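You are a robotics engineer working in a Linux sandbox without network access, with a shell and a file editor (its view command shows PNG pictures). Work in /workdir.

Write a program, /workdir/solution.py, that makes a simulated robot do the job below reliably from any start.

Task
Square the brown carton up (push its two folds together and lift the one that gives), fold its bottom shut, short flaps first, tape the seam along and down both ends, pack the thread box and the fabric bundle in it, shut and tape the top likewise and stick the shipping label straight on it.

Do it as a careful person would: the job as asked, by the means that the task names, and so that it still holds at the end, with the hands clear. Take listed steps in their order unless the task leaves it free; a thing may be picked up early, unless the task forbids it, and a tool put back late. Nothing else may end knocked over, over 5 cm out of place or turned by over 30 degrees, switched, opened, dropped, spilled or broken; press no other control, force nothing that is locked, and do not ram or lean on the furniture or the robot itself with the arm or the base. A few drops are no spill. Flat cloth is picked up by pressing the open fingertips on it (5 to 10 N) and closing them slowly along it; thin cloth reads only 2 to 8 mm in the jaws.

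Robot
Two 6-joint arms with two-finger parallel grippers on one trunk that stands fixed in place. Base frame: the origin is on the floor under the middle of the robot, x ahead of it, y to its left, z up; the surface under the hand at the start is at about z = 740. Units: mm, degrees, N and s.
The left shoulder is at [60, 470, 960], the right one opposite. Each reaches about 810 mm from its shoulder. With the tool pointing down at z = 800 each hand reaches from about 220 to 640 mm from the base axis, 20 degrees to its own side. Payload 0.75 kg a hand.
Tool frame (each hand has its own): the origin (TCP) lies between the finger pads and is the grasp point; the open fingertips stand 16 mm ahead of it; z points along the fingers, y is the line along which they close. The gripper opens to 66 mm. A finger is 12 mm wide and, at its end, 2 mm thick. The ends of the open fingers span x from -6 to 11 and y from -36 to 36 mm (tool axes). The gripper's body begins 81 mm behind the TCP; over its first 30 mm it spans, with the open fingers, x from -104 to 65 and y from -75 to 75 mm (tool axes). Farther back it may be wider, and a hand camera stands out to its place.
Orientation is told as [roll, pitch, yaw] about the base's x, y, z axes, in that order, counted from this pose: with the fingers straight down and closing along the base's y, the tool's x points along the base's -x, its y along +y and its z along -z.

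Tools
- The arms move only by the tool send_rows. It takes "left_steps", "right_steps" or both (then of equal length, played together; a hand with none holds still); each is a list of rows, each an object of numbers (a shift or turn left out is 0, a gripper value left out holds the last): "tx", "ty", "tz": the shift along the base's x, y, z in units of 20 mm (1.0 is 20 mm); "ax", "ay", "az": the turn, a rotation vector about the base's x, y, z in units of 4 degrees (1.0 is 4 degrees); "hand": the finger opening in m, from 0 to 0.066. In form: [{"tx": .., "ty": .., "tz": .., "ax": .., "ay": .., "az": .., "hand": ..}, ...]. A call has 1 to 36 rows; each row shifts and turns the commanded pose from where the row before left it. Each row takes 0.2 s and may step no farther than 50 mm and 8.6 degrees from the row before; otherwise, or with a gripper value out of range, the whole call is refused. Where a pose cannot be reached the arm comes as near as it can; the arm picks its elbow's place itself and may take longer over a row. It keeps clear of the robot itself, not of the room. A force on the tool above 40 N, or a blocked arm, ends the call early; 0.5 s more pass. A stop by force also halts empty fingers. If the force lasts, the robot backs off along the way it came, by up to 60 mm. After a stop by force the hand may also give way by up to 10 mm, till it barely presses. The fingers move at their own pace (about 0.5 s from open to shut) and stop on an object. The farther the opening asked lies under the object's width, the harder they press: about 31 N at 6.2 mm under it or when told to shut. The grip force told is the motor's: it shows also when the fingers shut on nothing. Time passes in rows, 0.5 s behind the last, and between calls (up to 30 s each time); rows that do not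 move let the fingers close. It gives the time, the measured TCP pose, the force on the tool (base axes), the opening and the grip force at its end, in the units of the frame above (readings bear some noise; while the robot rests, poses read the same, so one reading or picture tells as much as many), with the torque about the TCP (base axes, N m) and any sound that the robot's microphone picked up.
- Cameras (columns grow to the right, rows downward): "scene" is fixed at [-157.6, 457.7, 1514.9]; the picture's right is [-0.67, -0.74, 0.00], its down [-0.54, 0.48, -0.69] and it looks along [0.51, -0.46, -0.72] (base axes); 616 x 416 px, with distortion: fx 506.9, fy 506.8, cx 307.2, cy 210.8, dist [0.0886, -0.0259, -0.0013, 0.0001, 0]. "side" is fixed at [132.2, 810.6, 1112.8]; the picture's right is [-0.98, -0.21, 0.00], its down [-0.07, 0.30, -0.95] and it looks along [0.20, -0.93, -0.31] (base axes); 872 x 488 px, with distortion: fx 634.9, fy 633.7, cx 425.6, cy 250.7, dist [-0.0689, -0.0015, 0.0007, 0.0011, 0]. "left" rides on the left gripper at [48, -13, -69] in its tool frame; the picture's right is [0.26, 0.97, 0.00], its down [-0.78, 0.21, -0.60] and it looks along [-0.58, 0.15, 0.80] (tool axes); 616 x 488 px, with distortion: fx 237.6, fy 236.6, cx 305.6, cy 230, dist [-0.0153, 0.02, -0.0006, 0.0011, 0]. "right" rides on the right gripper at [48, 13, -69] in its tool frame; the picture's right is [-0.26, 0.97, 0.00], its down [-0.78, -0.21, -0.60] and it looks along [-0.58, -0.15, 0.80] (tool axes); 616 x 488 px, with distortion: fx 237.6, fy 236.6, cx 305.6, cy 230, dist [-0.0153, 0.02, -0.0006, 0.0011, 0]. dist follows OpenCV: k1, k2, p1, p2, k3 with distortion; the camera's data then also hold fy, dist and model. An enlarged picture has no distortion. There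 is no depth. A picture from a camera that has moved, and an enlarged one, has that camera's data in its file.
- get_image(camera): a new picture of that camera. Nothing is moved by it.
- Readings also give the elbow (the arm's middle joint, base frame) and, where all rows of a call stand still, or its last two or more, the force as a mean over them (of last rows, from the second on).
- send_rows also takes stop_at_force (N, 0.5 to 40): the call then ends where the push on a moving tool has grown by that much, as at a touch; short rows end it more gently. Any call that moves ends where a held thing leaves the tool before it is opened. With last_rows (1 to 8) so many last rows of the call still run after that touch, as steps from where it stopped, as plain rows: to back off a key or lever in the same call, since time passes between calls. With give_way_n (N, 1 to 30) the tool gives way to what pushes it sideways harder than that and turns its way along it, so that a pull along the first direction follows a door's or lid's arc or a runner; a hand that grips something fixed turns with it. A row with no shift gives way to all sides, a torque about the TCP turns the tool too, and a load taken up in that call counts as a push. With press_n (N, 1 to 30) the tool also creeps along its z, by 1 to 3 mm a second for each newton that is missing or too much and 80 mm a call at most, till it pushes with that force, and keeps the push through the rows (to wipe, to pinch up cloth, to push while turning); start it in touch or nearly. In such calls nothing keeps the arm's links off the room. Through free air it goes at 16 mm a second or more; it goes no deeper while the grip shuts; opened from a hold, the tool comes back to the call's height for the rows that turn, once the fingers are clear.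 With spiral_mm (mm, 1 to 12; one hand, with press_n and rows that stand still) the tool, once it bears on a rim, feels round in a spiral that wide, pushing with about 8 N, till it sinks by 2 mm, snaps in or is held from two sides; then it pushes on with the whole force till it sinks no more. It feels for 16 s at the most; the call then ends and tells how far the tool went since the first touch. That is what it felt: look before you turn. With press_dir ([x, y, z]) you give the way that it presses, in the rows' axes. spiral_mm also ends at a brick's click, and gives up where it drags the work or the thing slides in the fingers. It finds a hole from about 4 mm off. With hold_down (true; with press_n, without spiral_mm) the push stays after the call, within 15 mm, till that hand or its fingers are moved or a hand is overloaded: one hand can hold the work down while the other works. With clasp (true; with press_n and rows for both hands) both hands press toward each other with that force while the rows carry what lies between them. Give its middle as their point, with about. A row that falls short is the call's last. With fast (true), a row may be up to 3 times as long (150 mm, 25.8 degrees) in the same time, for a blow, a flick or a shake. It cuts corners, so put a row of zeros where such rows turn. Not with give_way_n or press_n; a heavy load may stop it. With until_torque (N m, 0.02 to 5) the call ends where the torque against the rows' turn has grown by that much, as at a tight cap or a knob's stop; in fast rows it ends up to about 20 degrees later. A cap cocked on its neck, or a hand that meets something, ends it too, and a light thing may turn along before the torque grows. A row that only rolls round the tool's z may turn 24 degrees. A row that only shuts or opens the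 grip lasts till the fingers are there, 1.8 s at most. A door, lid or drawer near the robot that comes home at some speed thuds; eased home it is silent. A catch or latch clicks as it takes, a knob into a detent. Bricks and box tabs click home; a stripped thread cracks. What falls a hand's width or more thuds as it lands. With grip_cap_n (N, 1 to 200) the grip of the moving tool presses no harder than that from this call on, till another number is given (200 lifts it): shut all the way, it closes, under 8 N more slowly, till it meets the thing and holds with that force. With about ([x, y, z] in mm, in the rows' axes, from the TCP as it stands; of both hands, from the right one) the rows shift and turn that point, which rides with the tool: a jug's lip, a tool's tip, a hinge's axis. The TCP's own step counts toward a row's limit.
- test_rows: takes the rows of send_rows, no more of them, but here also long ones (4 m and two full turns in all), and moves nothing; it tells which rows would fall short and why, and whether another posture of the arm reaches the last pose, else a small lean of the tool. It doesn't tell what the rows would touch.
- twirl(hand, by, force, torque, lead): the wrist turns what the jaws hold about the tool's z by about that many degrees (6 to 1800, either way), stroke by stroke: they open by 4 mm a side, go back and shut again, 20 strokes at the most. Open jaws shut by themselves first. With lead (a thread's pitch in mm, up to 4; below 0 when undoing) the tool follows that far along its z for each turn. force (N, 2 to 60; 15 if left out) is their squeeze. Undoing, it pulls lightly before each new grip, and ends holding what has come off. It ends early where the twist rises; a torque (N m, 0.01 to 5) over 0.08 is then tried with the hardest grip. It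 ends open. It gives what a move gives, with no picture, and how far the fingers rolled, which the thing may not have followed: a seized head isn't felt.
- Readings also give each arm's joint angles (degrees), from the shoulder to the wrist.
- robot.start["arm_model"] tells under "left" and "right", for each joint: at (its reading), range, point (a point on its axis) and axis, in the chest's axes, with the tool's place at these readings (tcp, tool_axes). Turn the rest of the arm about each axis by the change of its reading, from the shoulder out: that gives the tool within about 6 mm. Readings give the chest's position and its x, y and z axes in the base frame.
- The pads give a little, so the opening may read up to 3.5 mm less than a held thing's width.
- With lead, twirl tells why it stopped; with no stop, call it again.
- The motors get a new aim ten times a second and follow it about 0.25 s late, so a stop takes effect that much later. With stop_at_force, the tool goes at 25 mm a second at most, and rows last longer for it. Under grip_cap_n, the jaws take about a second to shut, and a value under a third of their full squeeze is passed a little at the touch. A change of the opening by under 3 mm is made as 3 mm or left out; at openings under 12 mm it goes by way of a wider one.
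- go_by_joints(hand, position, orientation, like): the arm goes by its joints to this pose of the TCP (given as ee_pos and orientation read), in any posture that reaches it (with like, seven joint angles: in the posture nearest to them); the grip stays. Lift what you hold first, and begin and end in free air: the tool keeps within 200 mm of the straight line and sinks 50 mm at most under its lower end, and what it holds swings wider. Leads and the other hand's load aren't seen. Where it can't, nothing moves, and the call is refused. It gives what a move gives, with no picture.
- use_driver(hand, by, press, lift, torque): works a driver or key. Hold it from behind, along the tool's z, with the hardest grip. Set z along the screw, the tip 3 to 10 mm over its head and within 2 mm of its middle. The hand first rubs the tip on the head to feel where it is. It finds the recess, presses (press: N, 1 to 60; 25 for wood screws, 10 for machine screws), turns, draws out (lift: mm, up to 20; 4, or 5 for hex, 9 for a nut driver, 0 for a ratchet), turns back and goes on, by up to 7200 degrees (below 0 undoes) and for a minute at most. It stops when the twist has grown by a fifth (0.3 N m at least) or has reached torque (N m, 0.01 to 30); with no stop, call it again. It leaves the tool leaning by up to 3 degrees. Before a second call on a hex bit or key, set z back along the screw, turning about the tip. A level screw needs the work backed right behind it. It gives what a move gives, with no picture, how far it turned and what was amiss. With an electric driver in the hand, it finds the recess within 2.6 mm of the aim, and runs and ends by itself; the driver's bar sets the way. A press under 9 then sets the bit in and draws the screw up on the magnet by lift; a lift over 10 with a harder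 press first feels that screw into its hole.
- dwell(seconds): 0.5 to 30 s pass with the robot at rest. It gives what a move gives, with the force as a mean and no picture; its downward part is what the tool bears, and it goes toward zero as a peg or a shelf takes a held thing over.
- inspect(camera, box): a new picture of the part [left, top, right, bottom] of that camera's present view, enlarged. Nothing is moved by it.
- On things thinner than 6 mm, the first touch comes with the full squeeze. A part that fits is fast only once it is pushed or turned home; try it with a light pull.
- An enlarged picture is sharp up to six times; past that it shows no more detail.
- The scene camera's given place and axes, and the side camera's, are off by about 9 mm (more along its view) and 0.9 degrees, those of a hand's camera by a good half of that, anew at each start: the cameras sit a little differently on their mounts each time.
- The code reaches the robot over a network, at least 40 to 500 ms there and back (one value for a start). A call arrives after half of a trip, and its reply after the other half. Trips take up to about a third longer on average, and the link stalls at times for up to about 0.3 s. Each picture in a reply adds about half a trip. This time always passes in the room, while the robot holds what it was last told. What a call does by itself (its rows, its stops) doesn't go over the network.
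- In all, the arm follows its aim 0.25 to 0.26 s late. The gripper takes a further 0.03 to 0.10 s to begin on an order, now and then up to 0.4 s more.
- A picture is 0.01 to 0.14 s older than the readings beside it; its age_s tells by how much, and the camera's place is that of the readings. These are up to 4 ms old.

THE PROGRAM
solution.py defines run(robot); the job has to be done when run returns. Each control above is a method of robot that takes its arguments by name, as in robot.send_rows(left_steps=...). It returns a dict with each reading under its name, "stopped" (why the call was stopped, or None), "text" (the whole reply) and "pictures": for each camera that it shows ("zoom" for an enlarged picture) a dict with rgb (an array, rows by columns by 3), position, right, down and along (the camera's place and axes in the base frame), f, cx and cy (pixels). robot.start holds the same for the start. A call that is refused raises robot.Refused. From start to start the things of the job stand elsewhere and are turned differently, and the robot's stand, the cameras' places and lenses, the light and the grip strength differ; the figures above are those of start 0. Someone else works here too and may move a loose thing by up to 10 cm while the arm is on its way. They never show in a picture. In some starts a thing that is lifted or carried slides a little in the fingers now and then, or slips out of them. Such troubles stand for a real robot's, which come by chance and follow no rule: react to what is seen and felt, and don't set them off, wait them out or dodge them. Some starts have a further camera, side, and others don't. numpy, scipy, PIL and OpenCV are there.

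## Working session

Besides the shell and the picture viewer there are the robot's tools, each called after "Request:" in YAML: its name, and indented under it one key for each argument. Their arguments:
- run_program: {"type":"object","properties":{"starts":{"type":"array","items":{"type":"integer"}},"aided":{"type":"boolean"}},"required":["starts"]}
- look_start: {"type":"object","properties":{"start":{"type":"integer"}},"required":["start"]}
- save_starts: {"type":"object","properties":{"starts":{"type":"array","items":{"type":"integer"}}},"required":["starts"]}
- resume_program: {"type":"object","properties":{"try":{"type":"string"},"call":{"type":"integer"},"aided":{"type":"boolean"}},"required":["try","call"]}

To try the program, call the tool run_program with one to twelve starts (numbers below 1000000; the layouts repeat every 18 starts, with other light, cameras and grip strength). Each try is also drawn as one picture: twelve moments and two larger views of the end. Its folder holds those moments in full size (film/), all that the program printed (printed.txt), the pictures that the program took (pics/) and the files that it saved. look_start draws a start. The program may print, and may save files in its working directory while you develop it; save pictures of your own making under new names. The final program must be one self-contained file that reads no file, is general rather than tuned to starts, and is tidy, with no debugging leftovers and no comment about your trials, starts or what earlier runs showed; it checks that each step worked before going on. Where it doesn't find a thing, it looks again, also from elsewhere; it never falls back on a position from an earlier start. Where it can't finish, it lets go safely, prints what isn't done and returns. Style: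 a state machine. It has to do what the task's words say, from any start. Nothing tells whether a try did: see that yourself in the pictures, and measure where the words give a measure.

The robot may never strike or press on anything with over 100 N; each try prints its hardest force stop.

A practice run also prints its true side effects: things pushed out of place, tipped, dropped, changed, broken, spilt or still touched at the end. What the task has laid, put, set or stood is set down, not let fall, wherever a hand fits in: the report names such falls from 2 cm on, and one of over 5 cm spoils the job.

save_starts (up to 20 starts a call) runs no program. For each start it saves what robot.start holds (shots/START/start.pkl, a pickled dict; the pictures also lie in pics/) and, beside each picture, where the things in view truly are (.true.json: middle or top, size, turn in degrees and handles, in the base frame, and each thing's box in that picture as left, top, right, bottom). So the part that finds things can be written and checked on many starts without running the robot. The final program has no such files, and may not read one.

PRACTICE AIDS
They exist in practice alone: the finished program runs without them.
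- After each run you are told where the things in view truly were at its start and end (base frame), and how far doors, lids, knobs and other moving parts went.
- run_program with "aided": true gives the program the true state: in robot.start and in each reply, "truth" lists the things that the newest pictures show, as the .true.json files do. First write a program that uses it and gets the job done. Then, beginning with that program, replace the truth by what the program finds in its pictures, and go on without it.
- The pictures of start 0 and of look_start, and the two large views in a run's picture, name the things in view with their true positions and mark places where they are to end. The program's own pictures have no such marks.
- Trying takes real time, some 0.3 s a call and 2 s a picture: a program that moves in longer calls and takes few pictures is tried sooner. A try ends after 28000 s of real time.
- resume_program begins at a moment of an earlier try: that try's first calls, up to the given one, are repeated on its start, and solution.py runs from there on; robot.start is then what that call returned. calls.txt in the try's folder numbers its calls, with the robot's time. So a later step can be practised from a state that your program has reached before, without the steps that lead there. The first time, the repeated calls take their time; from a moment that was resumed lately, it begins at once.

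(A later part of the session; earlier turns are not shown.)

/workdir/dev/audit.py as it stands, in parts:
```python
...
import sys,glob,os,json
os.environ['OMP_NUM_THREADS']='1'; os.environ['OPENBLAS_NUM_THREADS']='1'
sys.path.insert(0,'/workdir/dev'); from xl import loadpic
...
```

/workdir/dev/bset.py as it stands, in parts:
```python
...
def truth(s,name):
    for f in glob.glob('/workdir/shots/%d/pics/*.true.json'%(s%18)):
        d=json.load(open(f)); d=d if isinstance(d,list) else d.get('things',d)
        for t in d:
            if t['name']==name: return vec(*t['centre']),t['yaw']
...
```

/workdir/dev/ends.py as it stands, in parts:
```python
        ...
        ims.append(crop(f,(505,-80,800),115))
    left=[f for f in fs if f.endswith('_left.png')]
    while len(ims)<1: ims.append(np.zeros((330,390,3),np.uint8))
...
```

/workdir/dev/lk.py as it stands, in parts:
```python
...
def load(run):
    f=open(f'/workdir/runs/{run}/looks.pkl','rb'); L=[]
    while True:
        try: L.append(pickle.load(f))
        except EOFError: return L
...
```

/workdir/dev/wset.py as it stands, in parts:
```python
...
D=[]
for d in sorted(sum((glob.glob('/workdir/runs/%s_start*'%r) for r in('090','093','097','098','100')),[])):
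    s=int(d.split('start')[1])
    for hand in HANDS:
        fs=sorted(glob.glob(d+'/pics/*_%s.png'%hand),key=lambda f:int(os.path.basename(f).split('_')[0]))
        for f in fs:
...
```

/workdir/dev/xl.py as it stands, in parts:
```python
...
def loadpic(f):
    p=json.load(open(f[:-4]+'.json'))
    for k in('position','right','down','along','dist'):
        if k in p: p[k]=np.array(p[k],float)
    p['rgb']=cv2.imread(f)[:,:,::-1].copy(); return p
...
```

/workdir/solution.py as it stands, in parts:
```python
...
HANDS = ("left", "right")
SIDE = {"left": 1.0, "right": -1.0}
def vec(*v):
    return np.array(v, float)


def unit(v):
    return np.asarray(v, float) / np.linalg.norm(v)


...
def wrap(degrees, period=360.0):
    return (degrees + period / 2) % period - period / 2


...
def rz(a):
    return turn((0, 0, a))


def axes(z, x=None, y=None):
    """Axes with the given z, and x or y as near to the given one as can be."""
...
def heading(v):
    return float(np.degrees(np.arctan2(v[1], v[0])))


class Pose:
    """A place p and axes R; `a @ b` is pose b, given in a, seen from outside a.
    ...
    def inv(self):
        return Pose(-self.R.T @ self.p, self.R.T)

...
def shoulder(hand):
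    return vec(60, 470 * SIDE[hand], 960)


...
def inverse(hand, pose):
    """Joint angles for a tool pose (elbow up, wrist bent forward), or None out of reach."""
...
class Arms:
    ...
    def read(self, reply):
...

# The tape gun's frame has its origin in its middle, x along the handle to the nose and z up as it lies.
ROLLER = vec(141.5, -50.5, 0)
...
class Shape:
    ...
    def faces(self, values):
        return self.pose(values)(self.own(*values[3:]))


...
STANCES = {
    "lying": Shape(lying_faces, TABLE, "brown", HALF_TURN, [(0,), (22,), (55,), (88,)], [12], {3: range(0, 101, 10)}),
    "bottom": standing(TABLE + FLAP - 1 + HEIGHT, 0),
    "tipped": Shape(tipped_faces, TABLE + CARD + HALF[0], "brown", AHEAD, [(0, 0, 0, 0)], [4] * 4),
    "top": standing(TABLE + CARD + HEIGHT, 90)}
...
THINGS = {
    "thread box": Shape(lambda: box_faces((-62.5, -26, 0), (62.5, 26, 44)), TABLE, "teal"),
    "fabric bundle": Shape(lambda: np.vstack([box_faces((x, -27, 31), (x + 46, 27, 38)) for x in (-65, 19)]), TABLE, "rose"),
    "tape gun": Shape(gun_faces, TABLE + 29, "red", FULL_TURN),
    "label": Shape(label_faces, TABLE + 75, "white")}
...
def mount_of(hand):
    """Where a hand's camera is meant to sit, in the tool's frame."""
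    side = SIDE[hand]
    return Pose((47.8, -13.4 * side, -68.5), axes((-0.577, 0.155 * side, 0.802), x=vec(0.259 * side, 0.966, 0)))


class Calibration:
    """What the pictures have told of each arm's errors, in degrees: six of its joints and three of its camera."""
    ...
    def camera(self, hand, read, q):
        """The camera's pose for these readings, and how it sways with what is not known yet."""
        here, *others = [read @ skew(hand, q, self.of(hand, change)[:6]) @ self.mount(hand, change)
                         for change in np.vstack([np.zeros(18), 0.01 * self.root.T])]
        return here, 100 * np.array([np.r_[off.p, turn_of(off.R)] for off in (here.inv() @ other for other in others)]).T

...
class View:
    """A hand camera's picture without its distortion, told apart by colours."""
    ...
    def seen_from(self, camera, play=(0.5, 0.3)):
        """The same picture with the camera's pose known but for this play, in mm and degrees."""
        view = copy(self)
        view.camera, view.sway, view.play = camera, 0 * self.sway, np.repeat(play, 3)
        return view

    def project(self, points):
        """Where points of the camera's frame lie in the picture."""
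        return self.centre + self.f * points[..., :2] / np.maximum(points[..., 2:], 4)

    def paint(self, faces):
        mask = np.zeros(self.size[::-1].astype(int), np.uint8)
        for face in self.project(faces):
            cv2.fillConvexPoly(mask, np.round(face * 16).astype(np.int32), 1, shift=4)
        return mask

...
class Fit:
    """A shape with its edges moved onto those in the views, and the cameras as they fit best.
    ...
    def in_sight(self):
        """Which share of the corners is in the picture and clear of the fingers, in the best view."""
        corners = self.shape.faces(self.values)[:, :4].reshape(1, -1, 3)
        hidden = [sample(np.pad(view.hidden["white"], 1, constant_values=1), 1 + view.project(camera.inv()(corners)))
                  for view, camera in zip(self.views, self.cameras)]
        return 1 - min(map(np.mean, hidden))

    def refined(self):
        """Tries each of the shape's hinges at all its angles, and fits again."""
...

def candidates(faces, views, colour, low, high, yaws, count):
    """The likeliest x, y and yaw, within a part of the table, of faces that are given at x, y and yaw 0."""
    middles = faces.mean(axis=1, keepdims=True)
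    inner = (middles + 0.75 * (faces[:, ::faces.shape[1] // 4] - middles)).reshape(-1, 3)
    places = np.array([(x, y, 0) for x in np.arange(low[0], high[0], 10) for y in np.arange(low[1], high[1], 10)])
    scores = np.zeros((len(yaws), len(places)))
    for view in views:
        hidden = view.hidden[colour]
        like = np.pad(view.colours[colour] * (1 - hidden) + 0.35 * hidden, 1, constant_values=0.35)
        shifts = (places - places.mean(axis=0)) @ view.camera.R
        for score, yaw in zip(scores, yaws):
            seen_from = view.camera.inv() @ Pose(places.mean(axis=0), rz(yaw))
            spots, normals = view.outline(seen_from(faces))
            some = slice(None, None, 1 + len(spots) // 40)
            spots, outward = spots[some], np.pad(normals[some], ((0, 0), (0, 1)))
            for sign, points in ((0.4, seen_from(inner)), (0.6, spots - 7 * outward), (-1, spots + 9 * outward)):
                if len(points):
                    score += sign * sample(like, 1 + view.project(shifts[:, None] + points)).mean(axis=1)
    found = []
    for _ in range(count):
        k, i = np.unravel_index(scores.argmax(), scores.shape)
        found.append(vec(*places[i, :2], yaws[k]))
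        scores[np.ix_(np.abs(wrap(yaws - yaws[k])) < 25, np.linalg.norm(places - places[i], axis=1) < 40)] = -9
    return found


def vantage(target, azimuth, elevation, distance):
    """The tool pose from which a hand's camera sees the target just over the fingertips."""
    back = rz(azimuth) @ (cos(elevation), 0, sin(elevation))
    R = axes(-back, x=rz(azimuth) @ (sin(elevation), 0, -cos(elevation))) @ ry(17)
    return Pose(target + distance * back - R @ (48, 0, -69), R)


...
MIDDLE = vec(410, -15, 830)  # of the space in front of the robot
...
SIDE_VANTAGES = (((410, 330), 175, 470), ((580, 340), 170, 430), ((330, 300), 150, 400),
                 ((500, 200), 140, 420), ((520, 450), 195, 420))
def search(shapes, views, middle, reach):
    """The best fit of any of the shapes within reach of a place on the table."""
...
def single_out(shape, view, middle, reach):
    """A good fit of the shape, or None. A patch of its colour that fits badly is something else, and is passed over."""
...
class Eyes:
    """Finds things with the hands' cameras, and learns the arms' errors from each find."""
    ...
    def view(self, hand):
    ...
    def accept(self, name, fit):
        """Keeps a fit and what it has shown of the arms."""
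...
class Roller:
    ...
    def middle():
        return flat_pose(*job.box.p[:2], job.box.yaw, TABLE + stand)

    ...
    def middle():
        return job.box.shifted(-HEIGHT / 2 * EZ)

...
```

View /tmp/a.png

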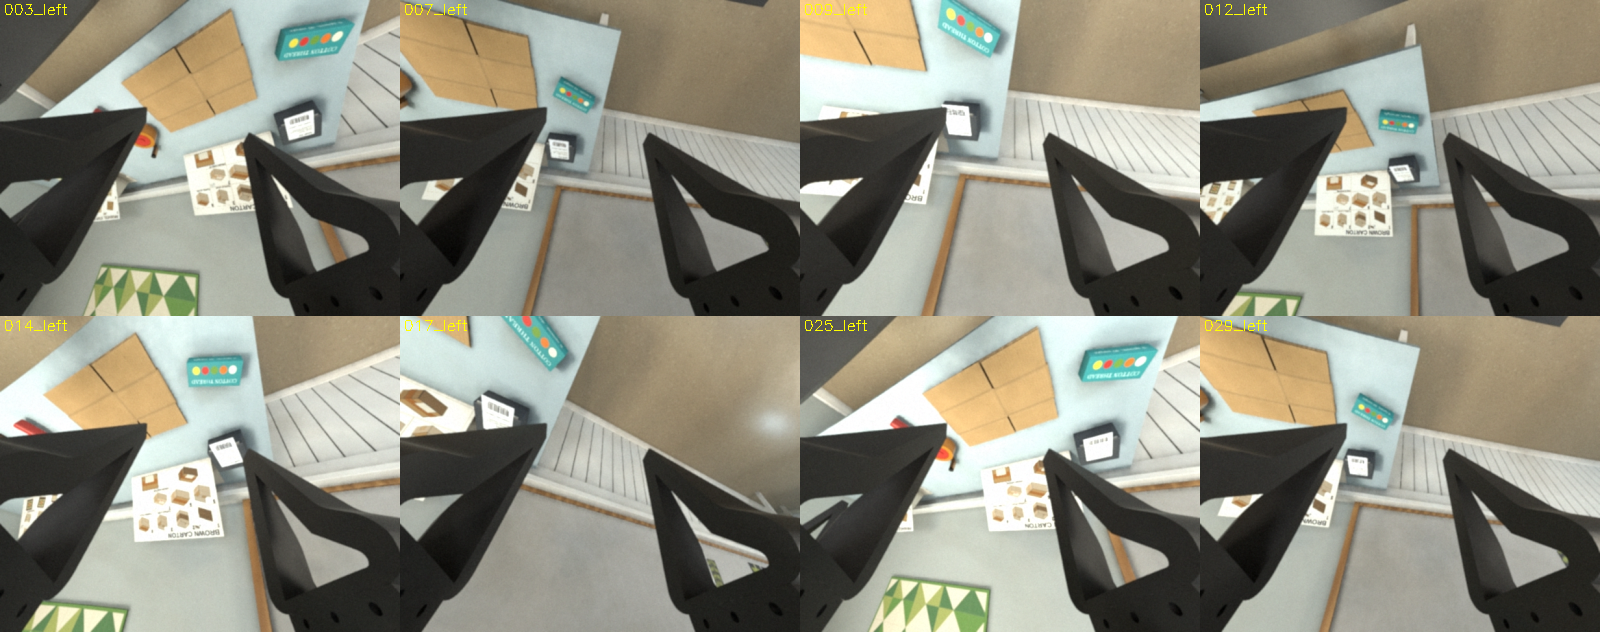

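```bash
cd /workdir; cat > dev/lab.py <<'E'
import sys,glob,os,json
sys.path.insert(0,'/workdir/dev'); from xl import loadpic
exec(open(sys.argv[1]).read()); np.set_printoptions(suppress=True,linewidth=200)
def mk(f,hand='left'):
    p=loadpic(f); read=Pose(p['position'],axes(p['along'],x=vec(*p['right'])))@mount_of(hand).inv()
    v=View(p,hand,66,inverse(hand,read),Calibration())
    v.rgb=cv2.undistort(p['rgb'],np.array([[p['f'],0,p['cx']],[0,p['fy'],p['cy']],[0,0,1]]),p['dist'],None,np.array([[p['f'],0,p['cx']],[0,p['f'],p['cy']],[0,0,1]]))
    return v
ims=[]; S=THINGS['label']
for a in sys.argv[2:]:
    r,n,x,y,yaw=a.split(':'); v=mk('/workdir/runs/%s/pics/%s_left.png'%(r,n)); c=vec(float(x),float(y),815)
    fit=max((Fit(S,vec(c[0]+dx,c[1]+dy,float(yaw)),[v]) for dx in(-15,0,15) for dy in(-15,0,15)),key=lambda f:f.merit)
    like=v.colours[S.colour].copy(); t=v.camera.p+v.camera.R@unit((0,-0.3,1))*400
    wide=search([S],[v],vec(500,300,815),320)
    print(n,'true fit',fit.values.round(),round(fit.found,2),round(fit.merit,1),round(fit.in_sight(),2),'| search',wide.values.round(),round(wide.found,2),round(wide.merit,1))
    P=v.project(fit.cameras[0].inv()(S.faces(fit.values))); c=P.reshape(-1,2).mean(0); k=1.8
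    M=np.array([[k,0,110-k*c[0]],[0,k,110-k*c[1]]])
    a=cv2.warpAffine(v.rgb,M,(220,220),flags=cv2.INTER_CUBIC); b=cv2.warpAffine((like*255).astype(np.uint8),M,(220,220)); b=np.dstack([b,b,b])
    for f in P: cv2.polylines(b,[np.round(f*k+M[:,2]).astype(np.int32)],True,(0,255,0))
    ims.append(np.vstack([a,b]))
cv2.imwrite('/tmp/a.png',np.hstack(ims)[:,:,::-1])
E
ls runs/103_start229/pics | grep left.png | tail -50 | tr '\n' ' ' | sed 's/_left.png//g'; echo; python3 dev/lab.py solution.py $(for n in 007 009 012 014 017 029; do echo 103_start229:$n:684:237:2; done)
```

```text
557 563 565 567 569 571 574 579 582 584 586 588 590 592 597 600 603 606 608 610 612 617 620 623 625 627 629 631 636 639 642 644 647 650 652 657 660 662 664 667 669 672 677 682 684 686 688 690 692 696 
007 true fit [670. 223.   2.] 0.78 15.3 1.0 | search [307. 320.   1.] 0.46 26.3
009 true fit [683. 240.   3.] 0.5 11.4 1.0 | search [481. 204.  -2.] 0.42 25.4
012 true fit [671. 225.   2.] 0.77 12.7 1.0 | search [282. 310. -89.] 0.48 30.5
014 true fit [674. 227.   1.] 0.67 17.6 0.75 | search [578. 547.  21.] 0.31 22.3
017 true fit [683. 239.   2.] 0.56 16.7 0.75 | search [ 508.  236. -110.] 0.39 27.1
029 true fit [670. 224.   2.] 0.78 14.3 1.0 | search [682. 212.  -8.] 0.64 9.9
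```

View /tmp/a.png

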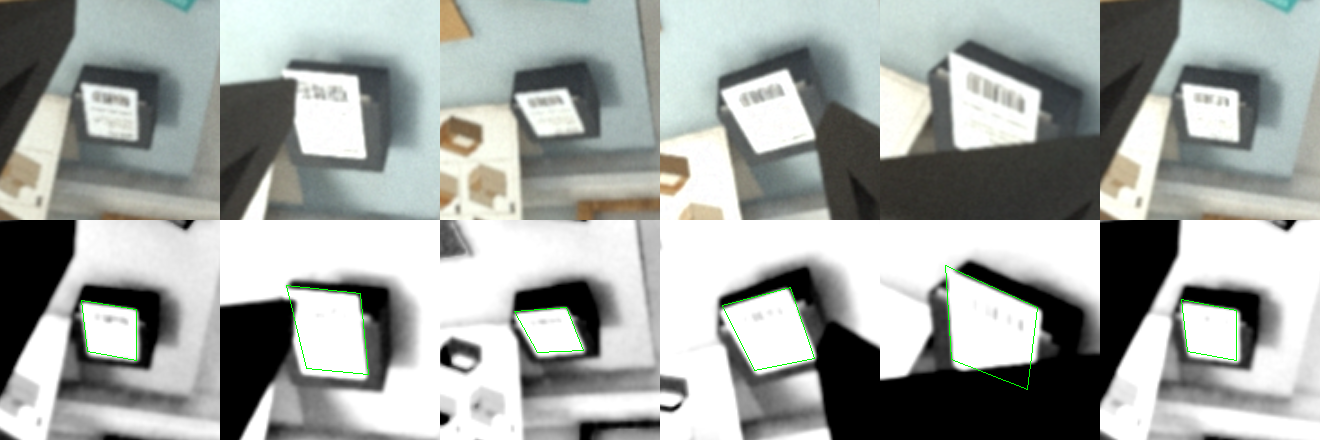

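```bash
cd /workdir; pkill -f audit.py; cat > dev/lset.py <<'E'
"""lset.py program name [code]: a thing searched for in the side pictures of the unaided tries, against its true place"""
import sys,glob,os,json,pickle
os.environ['OMP_NUM_THREADS']='1'; os.environ['OPENBLAS_NUM_THREADS']='1'
sys.path.insert(0,'/workdir/dev'); from xl import loadpic, project
exec(open(sys.argv[1]).read()); NAME=sys.argv[2]; HAND='left' if NAME in('label','thread box') else 'right'
cv2.setNumThreads(1); np.set_printoptions(suppress=True,linewidth=200)
from multiprocessing import Pool
def truth(s):
    for f in glob.glob('/workdir/shots/%d/pics/*.true.json'%(s%18)):
        d=json.load(open(f)); d=d if isinstance(d,list) else d.get('things',d)
        for t in d:
            if t['name'].endswith(NAME): return vec(*t['centre']),t['yaw']+90*(NAME=='label')
def mk(f):
    p=loadpic(f); read=Pose(p['position'],axes(p['along'],x=vec(*p['right'])))@mount_of(HAND).inv()
    return View(p,HAND,66,inverse(HAND,read),Calibration())
num=lambda f:int(os.path.basename(f).split('_')[0])
def dataset():
    out=[]
    for d in sorted(sum((glob.glob('/workdir/runs/%s_start*'%r) for r in('090','093','097','098','100','102','103')),[])):
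        s=int(d.split('start')[1]); c,yaw=truth(s); count=Counter()
        for f in sorted(glob.glob(d+'/pics/*_%s.png'%HAND),key=num):
            j=json.load(open(f[:-4]+'.json')); p={a:np.array(b) if isinstance(b,list) else b for a,b in j.items()}
            uv=project(p,c)[0]; dist=np.linalg.norm(c-p['position']); kind=None
            if (c-p['position'])@p['along']<50 or not(30<uv[0]<586 and 30<uv[1]<450): continue
            az=180+SIDE[HAND]*heading(c-shoulder(HAND)); near=(c-rz(SIDE[HAND]*(az-180))@(30,0,0),az,330)
            for k,(t,az,dd) in enumerate([(vec(x,SIDE[HAND]*y,THINGS[NAME].height),az,dd) for (x,y),az,dd in SIDE_VANTAGES]+[near]):
                cam=vantage(t,SIDE[HAND]*az,60,dd)@mount_of(HAND)
                if np.linalg.norm(cam.p-p['position'])<50 and cam.R[:,2]@p['along']>0.985: kind=k; target=t
            if kind is None and dist<215: kind='pre'; target=c
            if kind is None or count['pre'] and kind!='pre' and NAME!='tape gun' and not count[kind]<0: 
                continue
            count[kind]+=1
            if count[kind]<=(1 if kind=='pre' else 2): out.append((f,c,yaw,kind,target))
    return out
def one(a):
    f,c,yaw,kind,target=a; v=mk(f); S=THINGS[NAME]
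    ref=max((Fit(S,vec(c[0]+dx,c[1]+dy,yaw),[v],(34,24,16,10,6,4,3) if kind=='pre' else (12,8,5,4,3)) for dx in(-10,10) for dy in(-10,10)),key=lambda f:f.merit)
    fit=ref if kind=='pre' else single_out(S,v,target,170 if kind==5 else 320)
    return f,kind,fit and (fit.values,fit.found,fit.in_sight()),c,yaw,ref.found,ref.in_sight()
if len(sys.argv)>3: exec(sys.argv[3])
R=Pool(2).map(one,dataset()); T=Counter(); F={}
for f,kind,fit,c,yaw,rf,rs in R:
    right=fit and np.linalg.norm(fit[0][:2]-c[:2])<(55 if NAME=='label' else 125) and abs(wrap(fit[0][2]-yaw,180))<20
    tag='ok' if right and fit[1]>0.55 else 'BAD' if fit and kind!='pre' else 'hidden' if rs<0.75 else 'miss'
    T[tag,'wide' if kind in(0,1,2,3,4) else kind]+=1
    if tag=='ok': F.setdefault('wide' if kind in(0,1,2,3,4) else kind,[]).append((fit[1],wrap(fit[0][2]-yaw,180)))
    if tag in('BAD','miss'): print(tag,f[14:-9].replace('/pics/',':').replace('_start','_'),kind,'ref %.2f'%rf,fit[0].round() if fit else '',end='; ')
print(); print(sorted(T.items(),key=str))
for k,v in F.items(): print(k,'found pct 5/50',np.percentile(np.array(v)[:,0],[5,50]).round(2),'yaw err sd',np.std(np.array(v)[:,1]).round(1))
E
time python3 dev/lset.py solution.py label
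```

```text
miss 090_201:007 0 ref 0.56 ; miss 093_208:009 0 ref 0.60 ; BAD 097_212:007 0 ref 0.79 [602. 251.  15.]; miss 097_214:008 0 ref 0.68 ; miss 098_201:007 0 ref 0.52 ; miss 102_227:008 0 ref 0.43 ; miss 103_229:007 0 ref 0.78 ; miss 103_229:009 1 ref 0.50 ; miss 103_229:012 2 ref 0.77 ; miss 103_229:014 3 ref 0.67 ; miss 103_229:017 4 ref 0.56 ; miss 103_229:032 1 ref 0.54 ; miss 103_229:036 2 ref 0.55 ; miss 103_229:039 3 ref 0.64 ; miss 103_229:042 4 ref 0.56 ; miss 103_230:007 0 ref 0.79 ; miss 103_230:010 1 ref 0.75 ; miss 103_230:509 0 ref 0.79 ; miss 103_230:512 1 ref 0.80 ; miss 103_230:515 2 ref 0.78 ; miss 103_230:538 2 ref 0.78 ; miss 103_232:008 0 ref 0.71 ; 
[(('BAD', 'wide'), 1), (('hidden', 'wide'), 2), (('miss', 'wide'), 21), (('ok', 'pre'), 38), (('ok', 'wide'), 46), (('ok', 5), 37)]
wide found pct 5/50 [0.6 0.8] yaw err sd 3.3
5 found pct 5/50 [0.7 0.9] yaw err sd 2.5
pre found pct 5/50 [0.8 0.9] yaw err sd 2.0
real	0m22.506s
user	0m39.843s
sys	0m1.275s
```

```bash
cd /workdir; cat > /tmp/try1.py <<'E'
src=open(sys.argv[1]).read()
c=src[src.index('def candidates('):src.index('def vantage(')]
c=c.replace('''            for sign, points in ((0.4, seen_from(inner)), (0.6, spots - 7 * outward), (-1, spots + 9 * outward)):''','''            for sign, points in ((0.4, seen_from(inner)), (0.6, spots - GI * outward), (-1, spots + GO * outward)):''')
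exec(c)
def single_out(shape, view, middle, reach):
    for _ in range(ROUNDS):
        like=view.colours[shape.colour]
        places = candidates(shape.faces(np.zeros(3)), [view], shape.colour, middle[:2] - reach, middle[:2] + reach, shape.yaws, COUNT)
        fits=[Fit(shape,p,[view],REACHES) for p in places]
        good=[f for f in fits if f.found>THR]
        if good: return max(good,key=KEY).refined()
        fit=max(fits,key=lambda f:f.merit)
        patches = cv2.connectedComponents((like > 0.2).astype(np.uint8))[1]
        covered = patches[view.paint(fit.cameras[0].inv()(shape.faces(fit.values))) * patches > 0]
        if not len(covered): break
        like[patches == np.bincount(covered).argmax()] = 0
E
for o in "GI=7;GO=9;ROUNDS=1;COUNT=8;THR=0.55;REACHES=(22,16,12,8,5,4,3)" "GI=7;GO=9;ROUNDS=1;COUNT=8;THR=0.55;REACHES=(8,5,4,3,3)"; do echo $o; python3 dev/lset.py solution.py label "$o;KEY=lambda f:f.found;exec(open('/tmp/try1.py').read())"; done
```

```text
GI=7;GO=9;ROUNDS=1;COUNT=8;THR=0.55;REACHES=(22,16,12,8,5,4,3)
miss 090_201:007 0 ref 0.56 ; BAD 090_203:007 0 ref 0.80 [638. 202.  28.]; miss 093_204:008 0 ref 0.68 ; miss 093_208:009 0 ref 0.60 ; BAD 097_212:007 0 ref 0.79 [602. 251.  15.]; BAD 098_201:007 0 ref 0.52 [331. 351.   2.]; BAD 100_221:007 0 ref 0.48 [631. 202.  29.]; BAD 100_255:007 0 ref 0.72 [328. 359.   1.]; miss 102_222:008 0 ref 0.68 ; miss 102_227:008 0 ref 0.43 ; miss 103_229:009 1 ref 0.50 ; miss 103_229:012 2 ref 0.77 ; miss 103_229:029 0 ref 0.70 ; miss 103_229:032 1 ref 0.54 ; miss 103_229:036 2 ref 0.55 ; 
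[(('BAD', 'wide'), 5), (('miss', 'wide'), 10), (('ok', 'pre'), 38), (('ok', 'wide'), 55), (('ok', 5), 37)]
wide found pct 5/50 [0.6 0.8] yaw err sd 3.3
5 found pct 5/50 [0.7 0.9] yaw err sd 2.3
pre found pct 5/50 [0.8 0.9] yaw err sd 2.0
GI=7;GO=9;ROUNDS=1;COUNT=8;THR=0.55;REACHES=(8,5,4,3,3)
miss 090_199:007 0 ref 0.79 ; miss 090_201:007 0 ref 0.56 ; BAD 090_203:007 0 ref 0.80 [638. 202.  28.]; miss 093_204:008 0 ref 0.68 ; miss 093_208:009 0 ref 0.60 ; miss 097_211:011 1 ref 0.71 ; BAD 098_201:007 0 ref 0.52 [331. 351.   2.]; BAD 098_219:007 0 ref 0.80 [327. 349.   1.]; BAD 100_221:007 0 ref 0.48 [631. 202.  29.]; BAD 100_255:007 0 ref 0.72 [329. 359.   1.]; miss 102_222:008 0 ref 0.68 ; miss 102_227:008 0 ref 0.43 ; miss 103_229:009 1 ref 0.50 ; miss 103_229:012 2 ref 0.77 ; miss 103_229:014 3 ref 0.67 ; miss 103_229:029 0 ref 0.70 ; miss 103_229:032 1 ref 0.54 ; miss 103_229:036 2 ref 0.55 ; miss 103_229:039 3 ref 0.64 ; 
[(('BAD', 'wide'), 5), (('miss', 'wide'), 14), (('ok', 'pre'), 38), (('ok', 'wide'), 51), (('ok', 5), 37)]
wide found pct 5/50 [0.6 0.8] yaw err sd 2.1
5 found pct 5/50 [0.7 0.9] yaw err sd 2.1
pre found pct 5/50 [0.8 0.9] yaw err sd 2.0
```

```bash
cd /workdir; python3 - <<'E'
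import json,glob,os,numpy as np
num=lambda f:int(os.path.basename(f).split('_')[0])
for d,lo,hi in(('103_start229',0,110),('103_start229',550,600),('103_start230',495,545)):
    print(d,[(num(f),[int(x) for x in json.load(open(f))['position']]) for f in sorted(glob.glob('runs/%s/pics/*left.json'%d),key=num) if lo<num(f)<hi])
E
sed -n 12,30p src/f_open.py; python3 dev/lab.py solution.py $(for n in 563 565 582 584; do echo 103_start229:$n:684:237:2; done) 103_start230:507:662:246:18 103_start230:509:662:246:18 102_start227:008:485:275:0;  grep -h feeder -A8 shots/8/pics/*left.true.json | tr -d '\n ' | head -c 400
```

```text
103_start229 [(3, [217, 139, 1182]), (7, [175, 332, 1220]), (9, [367, 359, 1185]), (12, [152, 382, 1162]), (14, [331, 320, 1177]), (17, [324, 379, 1177]), (25, [214, 136, 1181]), (29, [174, 332, 1218]), (32, [371, 360, 1186]), (36, [149, 383, 1159]), (39, [331, 321, 1176]), (42, [325, 381, 1177]), (48, [218, 137, 1180]), (51, [177, 330, 1220]), (54, [369, 360, 1186]), (56, [150, 380, 1159]), (59, [330, 320, 1176]), (61, [323, 380, 1177]), (69, [217, 134, 1180]), (72, [177, 333, 1221]), (75, [367, 360, 1185]), (77, [151, 380, 1160]), (80, [330, 321, 1175]), (82, [324, 380, 1177]), (88, [218, 134, 1180]), (93, [175, 331, 1220]), (95, [368, 358, 1184]), (98, [150, 381, 1160]), (100, [331, 319, 1177]), (103, [322, 376, 1177]), (106, [491, 285, 1098])]
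103_start229 [(557, [217, 135, 1180]), (563, [493, 291, 1098]), (565, [176, 330, 1220]), (567, [368, 358, 1184]), (569, [152, 383, 1158]), (571, [331, 319, 1173]), (574, [326, 378, 1176]), (579, [217, 133, 1179]), (582, [494, 290, 1097]), (584, [178, 330, 1221]), (586, [370, 359, 1185]), (588, [152, 382, 1159]), (590, [331, 321, 1175]), (592, [326, 378, 1176]), (597, [214, 134, 1180])]
103_start230 [(500, [213, 142, 1178]), (506, [471, 305, 1096]), (509, [171, 340, 1219]), (512, [363, 364, 1184]), (515, [147, 392, 1160]), (518, [328, 326, 1176]), (520, [488, 300, 1099]), (522, [318, 384, 1173]), (526, [215, 141, 1179]), (531, [488, 300, 1095]), (534, [172, 339, 1220]), (536, [360, 365, 1185]), (538, [147, 391, 1161]), (540, [325, 327, 1177]), (543, [484, 300, 1095])]


def next_when_lying(job):
    """The state that follows for a carton that lies on a long wall."""
    if job.wall > 8:
        return stand_tube if job.wall > 83 else square_up
    if not job.opening_place:  # the hands beside the carton have to stay short of the label's feeder and the roll of tape
        label, gun = job.eyes.thing("label", "left", closely=False), job.eyes.thing("tape gun", "right", closely=False)
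        job.opening_place = flat_pose(np.clip(min(label.p[0] - 112, gun(HUB)[0] - 100), 372, 430), 22, 0)
    return snap_open if max(job.box.gap(job.opening_place) / vec(17, 7)) < 1 else place_flat


def place_flat(job):
    """Drags the flat carton under both hands' fingertips to where there is room to open it."""
    arms, goal = job.arms, job.opening_place
    middle = Pose((0, -HALF[1], 0))

    def finger(hand, pose, height=0.0, push=0.0):
        spot = (pose @ middle)((0, 115 * SIDE[hand], 9 + height))
563 true fit [675. 239.   4.] 0.81 54.7 1.0 | search [677. 235.   4.] 0.81 54.4
565 true fit [670. 223.   2.] 0.71 12.9 1.0 | search [293.  88. -94.] 0.22 11.3
582 true fit [676. 238.   4.] 0.84 56.4 1.0 | search [677. 234.   4.] 0.84 56.3
584 true fit [670. 223.   2.] 0.79 14.6 1.0 | search [682. 210.  -5.] 0.59 9.5Traceback (most recent call last):
  File "/workdir/dev/lab.py", line 11, in <module>
    r,n,x,y,yaw=a.split(':'); v=mk('/workdir/runs/%s/pics/%s_left.png'%(r,n)); c=vec(float(x),float(y),815)
                                ~~^^^^^^^^^^^^^^^^^^^^^^^^^^^^^^^^^^^^^^^^^^^
  File "/workdir/dev/lab.py", line 5, in mk
    p=loadpic(f); read=Pose(p['position'],axes(p['along'],x=vec(*p['right'])))@mount_of(hand).inv()
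  File "/workdir/dev/xl.py", line 122, in loadpic
    p=json.load(open(f[:-4]+'.json'))
                ~~~~^^^^^^^^^^^^^^^^
FileNotFoundError: [Errno 2] No such file or directory: '/workdir/runs/103_start230/pics/507_left.json'
```

View /tmp/a.png

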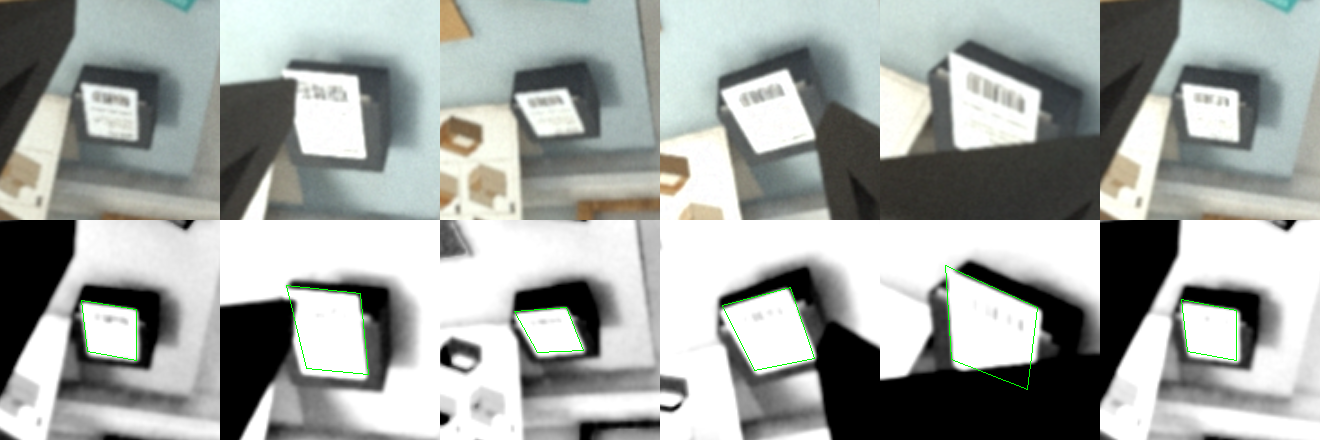

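```bash
cd /workdir; cat > dev/cal.py <<'E'
"""cal.py: the calibration of each unaided try, learnt offline from its carton pictures -> /tmp/cal.pkl"""
import sys,glob,os,json,pickle
os.environ['OMP_NUM_THREADS']='1'; os.environ['OPENBLAS_NUM_THREADS']='1'
sys.path.insert(0,'/workdir/dev'); from xl import loadpic
exec(open('/workdir/good_102.py').read()); cv2.setNumThreads(1)
from multiprocessing import Pool
num=lambda f:int(os.path.basename(f).split('_')[0])
J=lambda f: json.load(open(f[:-4]+'.json'))
class Stub:
    opening=dict.fromkeys(HANDS,66); joints={}
    def get_image(s,camera): return {'pictures':{camera:s.pic}}
    def correct(s,*a): pass
def one(d):
    st=Stub(); e=Eyes(st,st)
    def view(f,h):
        p=st.pic=loadpic(f); st.joints[h]=inverse(h,Pose(p['position'],axes(p['along'],x=vec(*p['right'])))@mount_of(h).inv()); return e.view(h)
    c=(vantage(MIDDLE,138,55,430)@mount_of('left')).p
    L=[f for f in sorted(glob.glob(d+'/pics/*left.png'),key=num) if np.linalg.norm(J(f)['position']-c)<50 and os.path.exists(d+'/pics/%03d_right.png'%(num(f)+1))]
    for f,k in((L[0],'lying'),(L[-1],'top'),(L[1],'lying'),(L[-2],'top')):
        fit=search([STANCES[k]],[view(f,'left'),view(d+'/pics/%03d_right.png'%(num(f)+1),'right')],MIDDLE,150)
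        if fit.found>0.8: e.accept('carton',fit)
    return d[14:],e.calibration.__dict__
pickle.dump(dict(Pool(2).map(one,sorted(sum((glob.glob('/workdir/runs/%s_start*'%r) for r in('090','093','097','098','100','102','103')),[])))),open('/workdir/dev/cal.pkl','wb'))
E
time python3 dev/cal.py
python3 - <<'E'
s=open('/workdir/dev/lset.py').read()
s=s.replace("    return View(p,HAND,66,inverse(HAND,read),Calibration())","    cal=Calibration()\n    if num(f)>120: cal.__dict__.update(CAL[f.split('/')[3]])\n    return View(p,HAND,66,inverse(HAND,read),cal)")
s=s.replace("def mk(f):","CAL=pickle.load(open('/workdir/dev/cal.pkl','rb'))\ndef mk(f):")
s=s.replace("count[kind]+=1\n            if count[kind]<=(1 if kind=='pre' else 2)","count[kind,num(f)>120]+=1; count[kind]+=1\n            if count[kind,num(f)>120]<=(1 if kind!=5 else 3)")
s=s.replace("np.percentile(np.array(v)[:,0],[5,50]).round(2)","np.percentile(np.array(v)[:,0],[5,50]).round(2).tolist()")
open('/workdir/dev/lset.py','w').write(s)
E
for b in 0.7 0 -0.5 -1; do echo BLUR $b; python3 dev/lset.py solution.py label "BLUR=$b" | cut -c1-900; done
```

```text
BLUR 0.7
miss 090_201:007 0 ref 0.56 ; miss 093_208:009 0 ref 0.60 ; BAD 097_212:007 0 ref 0.79 [602. 251.  15.]; miss 097_214:008 0 ref 0.68 ; miss 098_201:007 0 ref 0.52 ; miss 102_227:008 0 ref 0.43 ; miss 103_229:007 0 ref 0.78 ; miss 103_229:009 1 ref 0.50 ; miss 103_229:012 2 ref 0.77 ; miss 103_229:014 3 ref 0.67 ; miss 103_229:017 4 ref 0.56 ; miss 103_229:563 5 ref 0.56 ; miss 103_229:565 0 ref 0.61 ; miss 103_229:567 1 ref 0.50 ; miss 103_229:569 2 ref 0.45 ; miss 103_229:571 3 ref 0.62 ; miss 103_229:582 5 ref 0.72 ; miss 103_229:600 5 ref 0.44 ; miss 103_230:007 0 ref 0.79 ; miss 103_230:010 1 ref 0.75 ; miss 103_230:506 5 ref 0.77 ; miss 103_230:509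 0 ref 0.73 ; miss 103_230:512 1 ref 0.76 ; miss 103_230:515 2 ref 0.78 ; miss 103_230:520 5 ref 0.43 ; miss 103_230:531 5 ref 0.52 ; miss 103_232:008 0 ref 0.71 ; 
[(('BAD', 'wide'), 1), (('hidden', 'wide'), 1), (('miss', 'wide'), 20), (('miss', 5), 6), (('ok', 'pre'), 38), (('ok', 'wide'), 45), (('ok', 5), 34)]
wide found pct 5/50 [0.65, 0.8] yaw err sd 3.0
5 found pct 5/50 [0.78, 0.88] yaw err sd 1.1
pre found pct 5/50 [0.85, 0.91] yaw err sd 0.7
BLUR 0
BAD 090_201:007 0 ref 0.80 [656. 309. -21.]; miss 093_208:009 0 ref 0.60 ; miss 097_214:008 0 ref 0.79 ; BAD 098_201:007 0 ref 0.80 [656. 308. -21.]; miss 103_229:007 0 ref 0.78 ; miss 103_229:009 1 ref 0.76 ; miss 103_229:012 2 ref 0.77 ; miss 103_229:014 3 ref 0.78 ; miss 103_229:017 4 ref 0.75 ; miss 103_229:565 0 ref 0.78 ; miss 103_229:567 1 ref 0.77 ; miss 103_229:569 2 ref 0.77 ; miss 103_230:007 0 ref 0.79 ; miss 103_230:509 0 ref 0.77 ; miss 103_230:512 1 ref 0.76 ; miss 103_230:515 2 ref 0.78 ; miss 103_231:008 0 ref 0.81 ; miss 103_232:008 0 ref 0.82 ; 
[(('BAD', 'wide'), 2), (('hidden', 'wide'), 1), (('miss', 'wide'), 16), (('ok', 'pre'), 38), (('ok', 'wide'), 48), (('ok', 5), 40)]
wide found pct 5/50 [0.73, 0.8] yaw err sd 2.6
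5 found pct 5/50 [0.74, 0.88] yaw err sd 1.1
pre found pct 5/50 [0.86, 0.91] yaw err sd 0.7
BLUR -0.5
miss 093_208:009 0 ref 0.80 ; miss 097_214:008 0 ref 0.82 ; miss 103_229:007 0 ref 0.78 ; miss 103_229:009 1 ref 0.76 ; miss 103_229:012 2 ref 0.77 ; miss 103_229:014 3 ref 0.81 ; miss 103_229:565 0 ref 0.78 ; miss 103_229:567 1 ref 0.77 ; miss 103_229:569 2 ref 0.77 ; miss 103_230:007 0 ref 0.79 ; miss 103_230:509 0 ref 0.77 ; miss 103_230:512 1 ref 0.76 ; miss 103_230:515 2 ref 0.78 ; miss 103_231:008 0 ref 0.81 ; miss 103_232:008 0 ref 0.82 ; 
[(('hidden', 'wide'), 2), (('miss', 'wide'), 15), (('ok', 'pre'), 38), (('ok', 'wide'), 50), (('ok', 5), 40)]
wide found pct 5/50 [0.74, 0.8] yaw err sd 2.5
5 found pct 5/50 [0.74, 0.88] yaw err sd 1.0
pre found pct 5/50 [0.86, 0.91] yaw err sd 0.7
BLUR -1
miss 097_214:008 0 ref 0.82 ; miss 098_200:008 0 ref 0.78 ; miss 103_229:007 0 ref 0.78 ; miss 103_229:009 1 ref 0.76 ; miss 103_229:012 2 ref 0.77 ; miss 103_229:014 3 ref 0.81 ; miss 103_229:565 0 ref 0.78 ; miss 103_229:567 1 ref 0.77 ; miss 103_229:569 2 ref 0.77 ; miss 103_230:007 0 ref 0.79 ; miss 103_230:010 1 ref 0.78 ; miss 103_230:509 0 ref 0.77 ; miss 103_230:512 1 ref 0.76 ; miss 103_230:515 2 ref 0.78 ; miss 103_231:008 0 ref 0.81 ; miss 103_232:008 0 ref 0.82 ; 
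[(('hidden', 'wide'), 2), (('miss', 'wide'), 16), (('ok', 'pre'), 38), (('ok', 'wide'), 49), (('ok', 5), 40)]
wide found pct 5/50 [0.75, 0.8] yaw err sd 2.6
5 found pct 5/50 [0.74, 0.88] yaw err sd 1.0
pre found pct 5/50 [0.86, 0.91] yaw err sd 0.7
real	3m6.399s
user	5m23.004s
sys	0m0.885s
```

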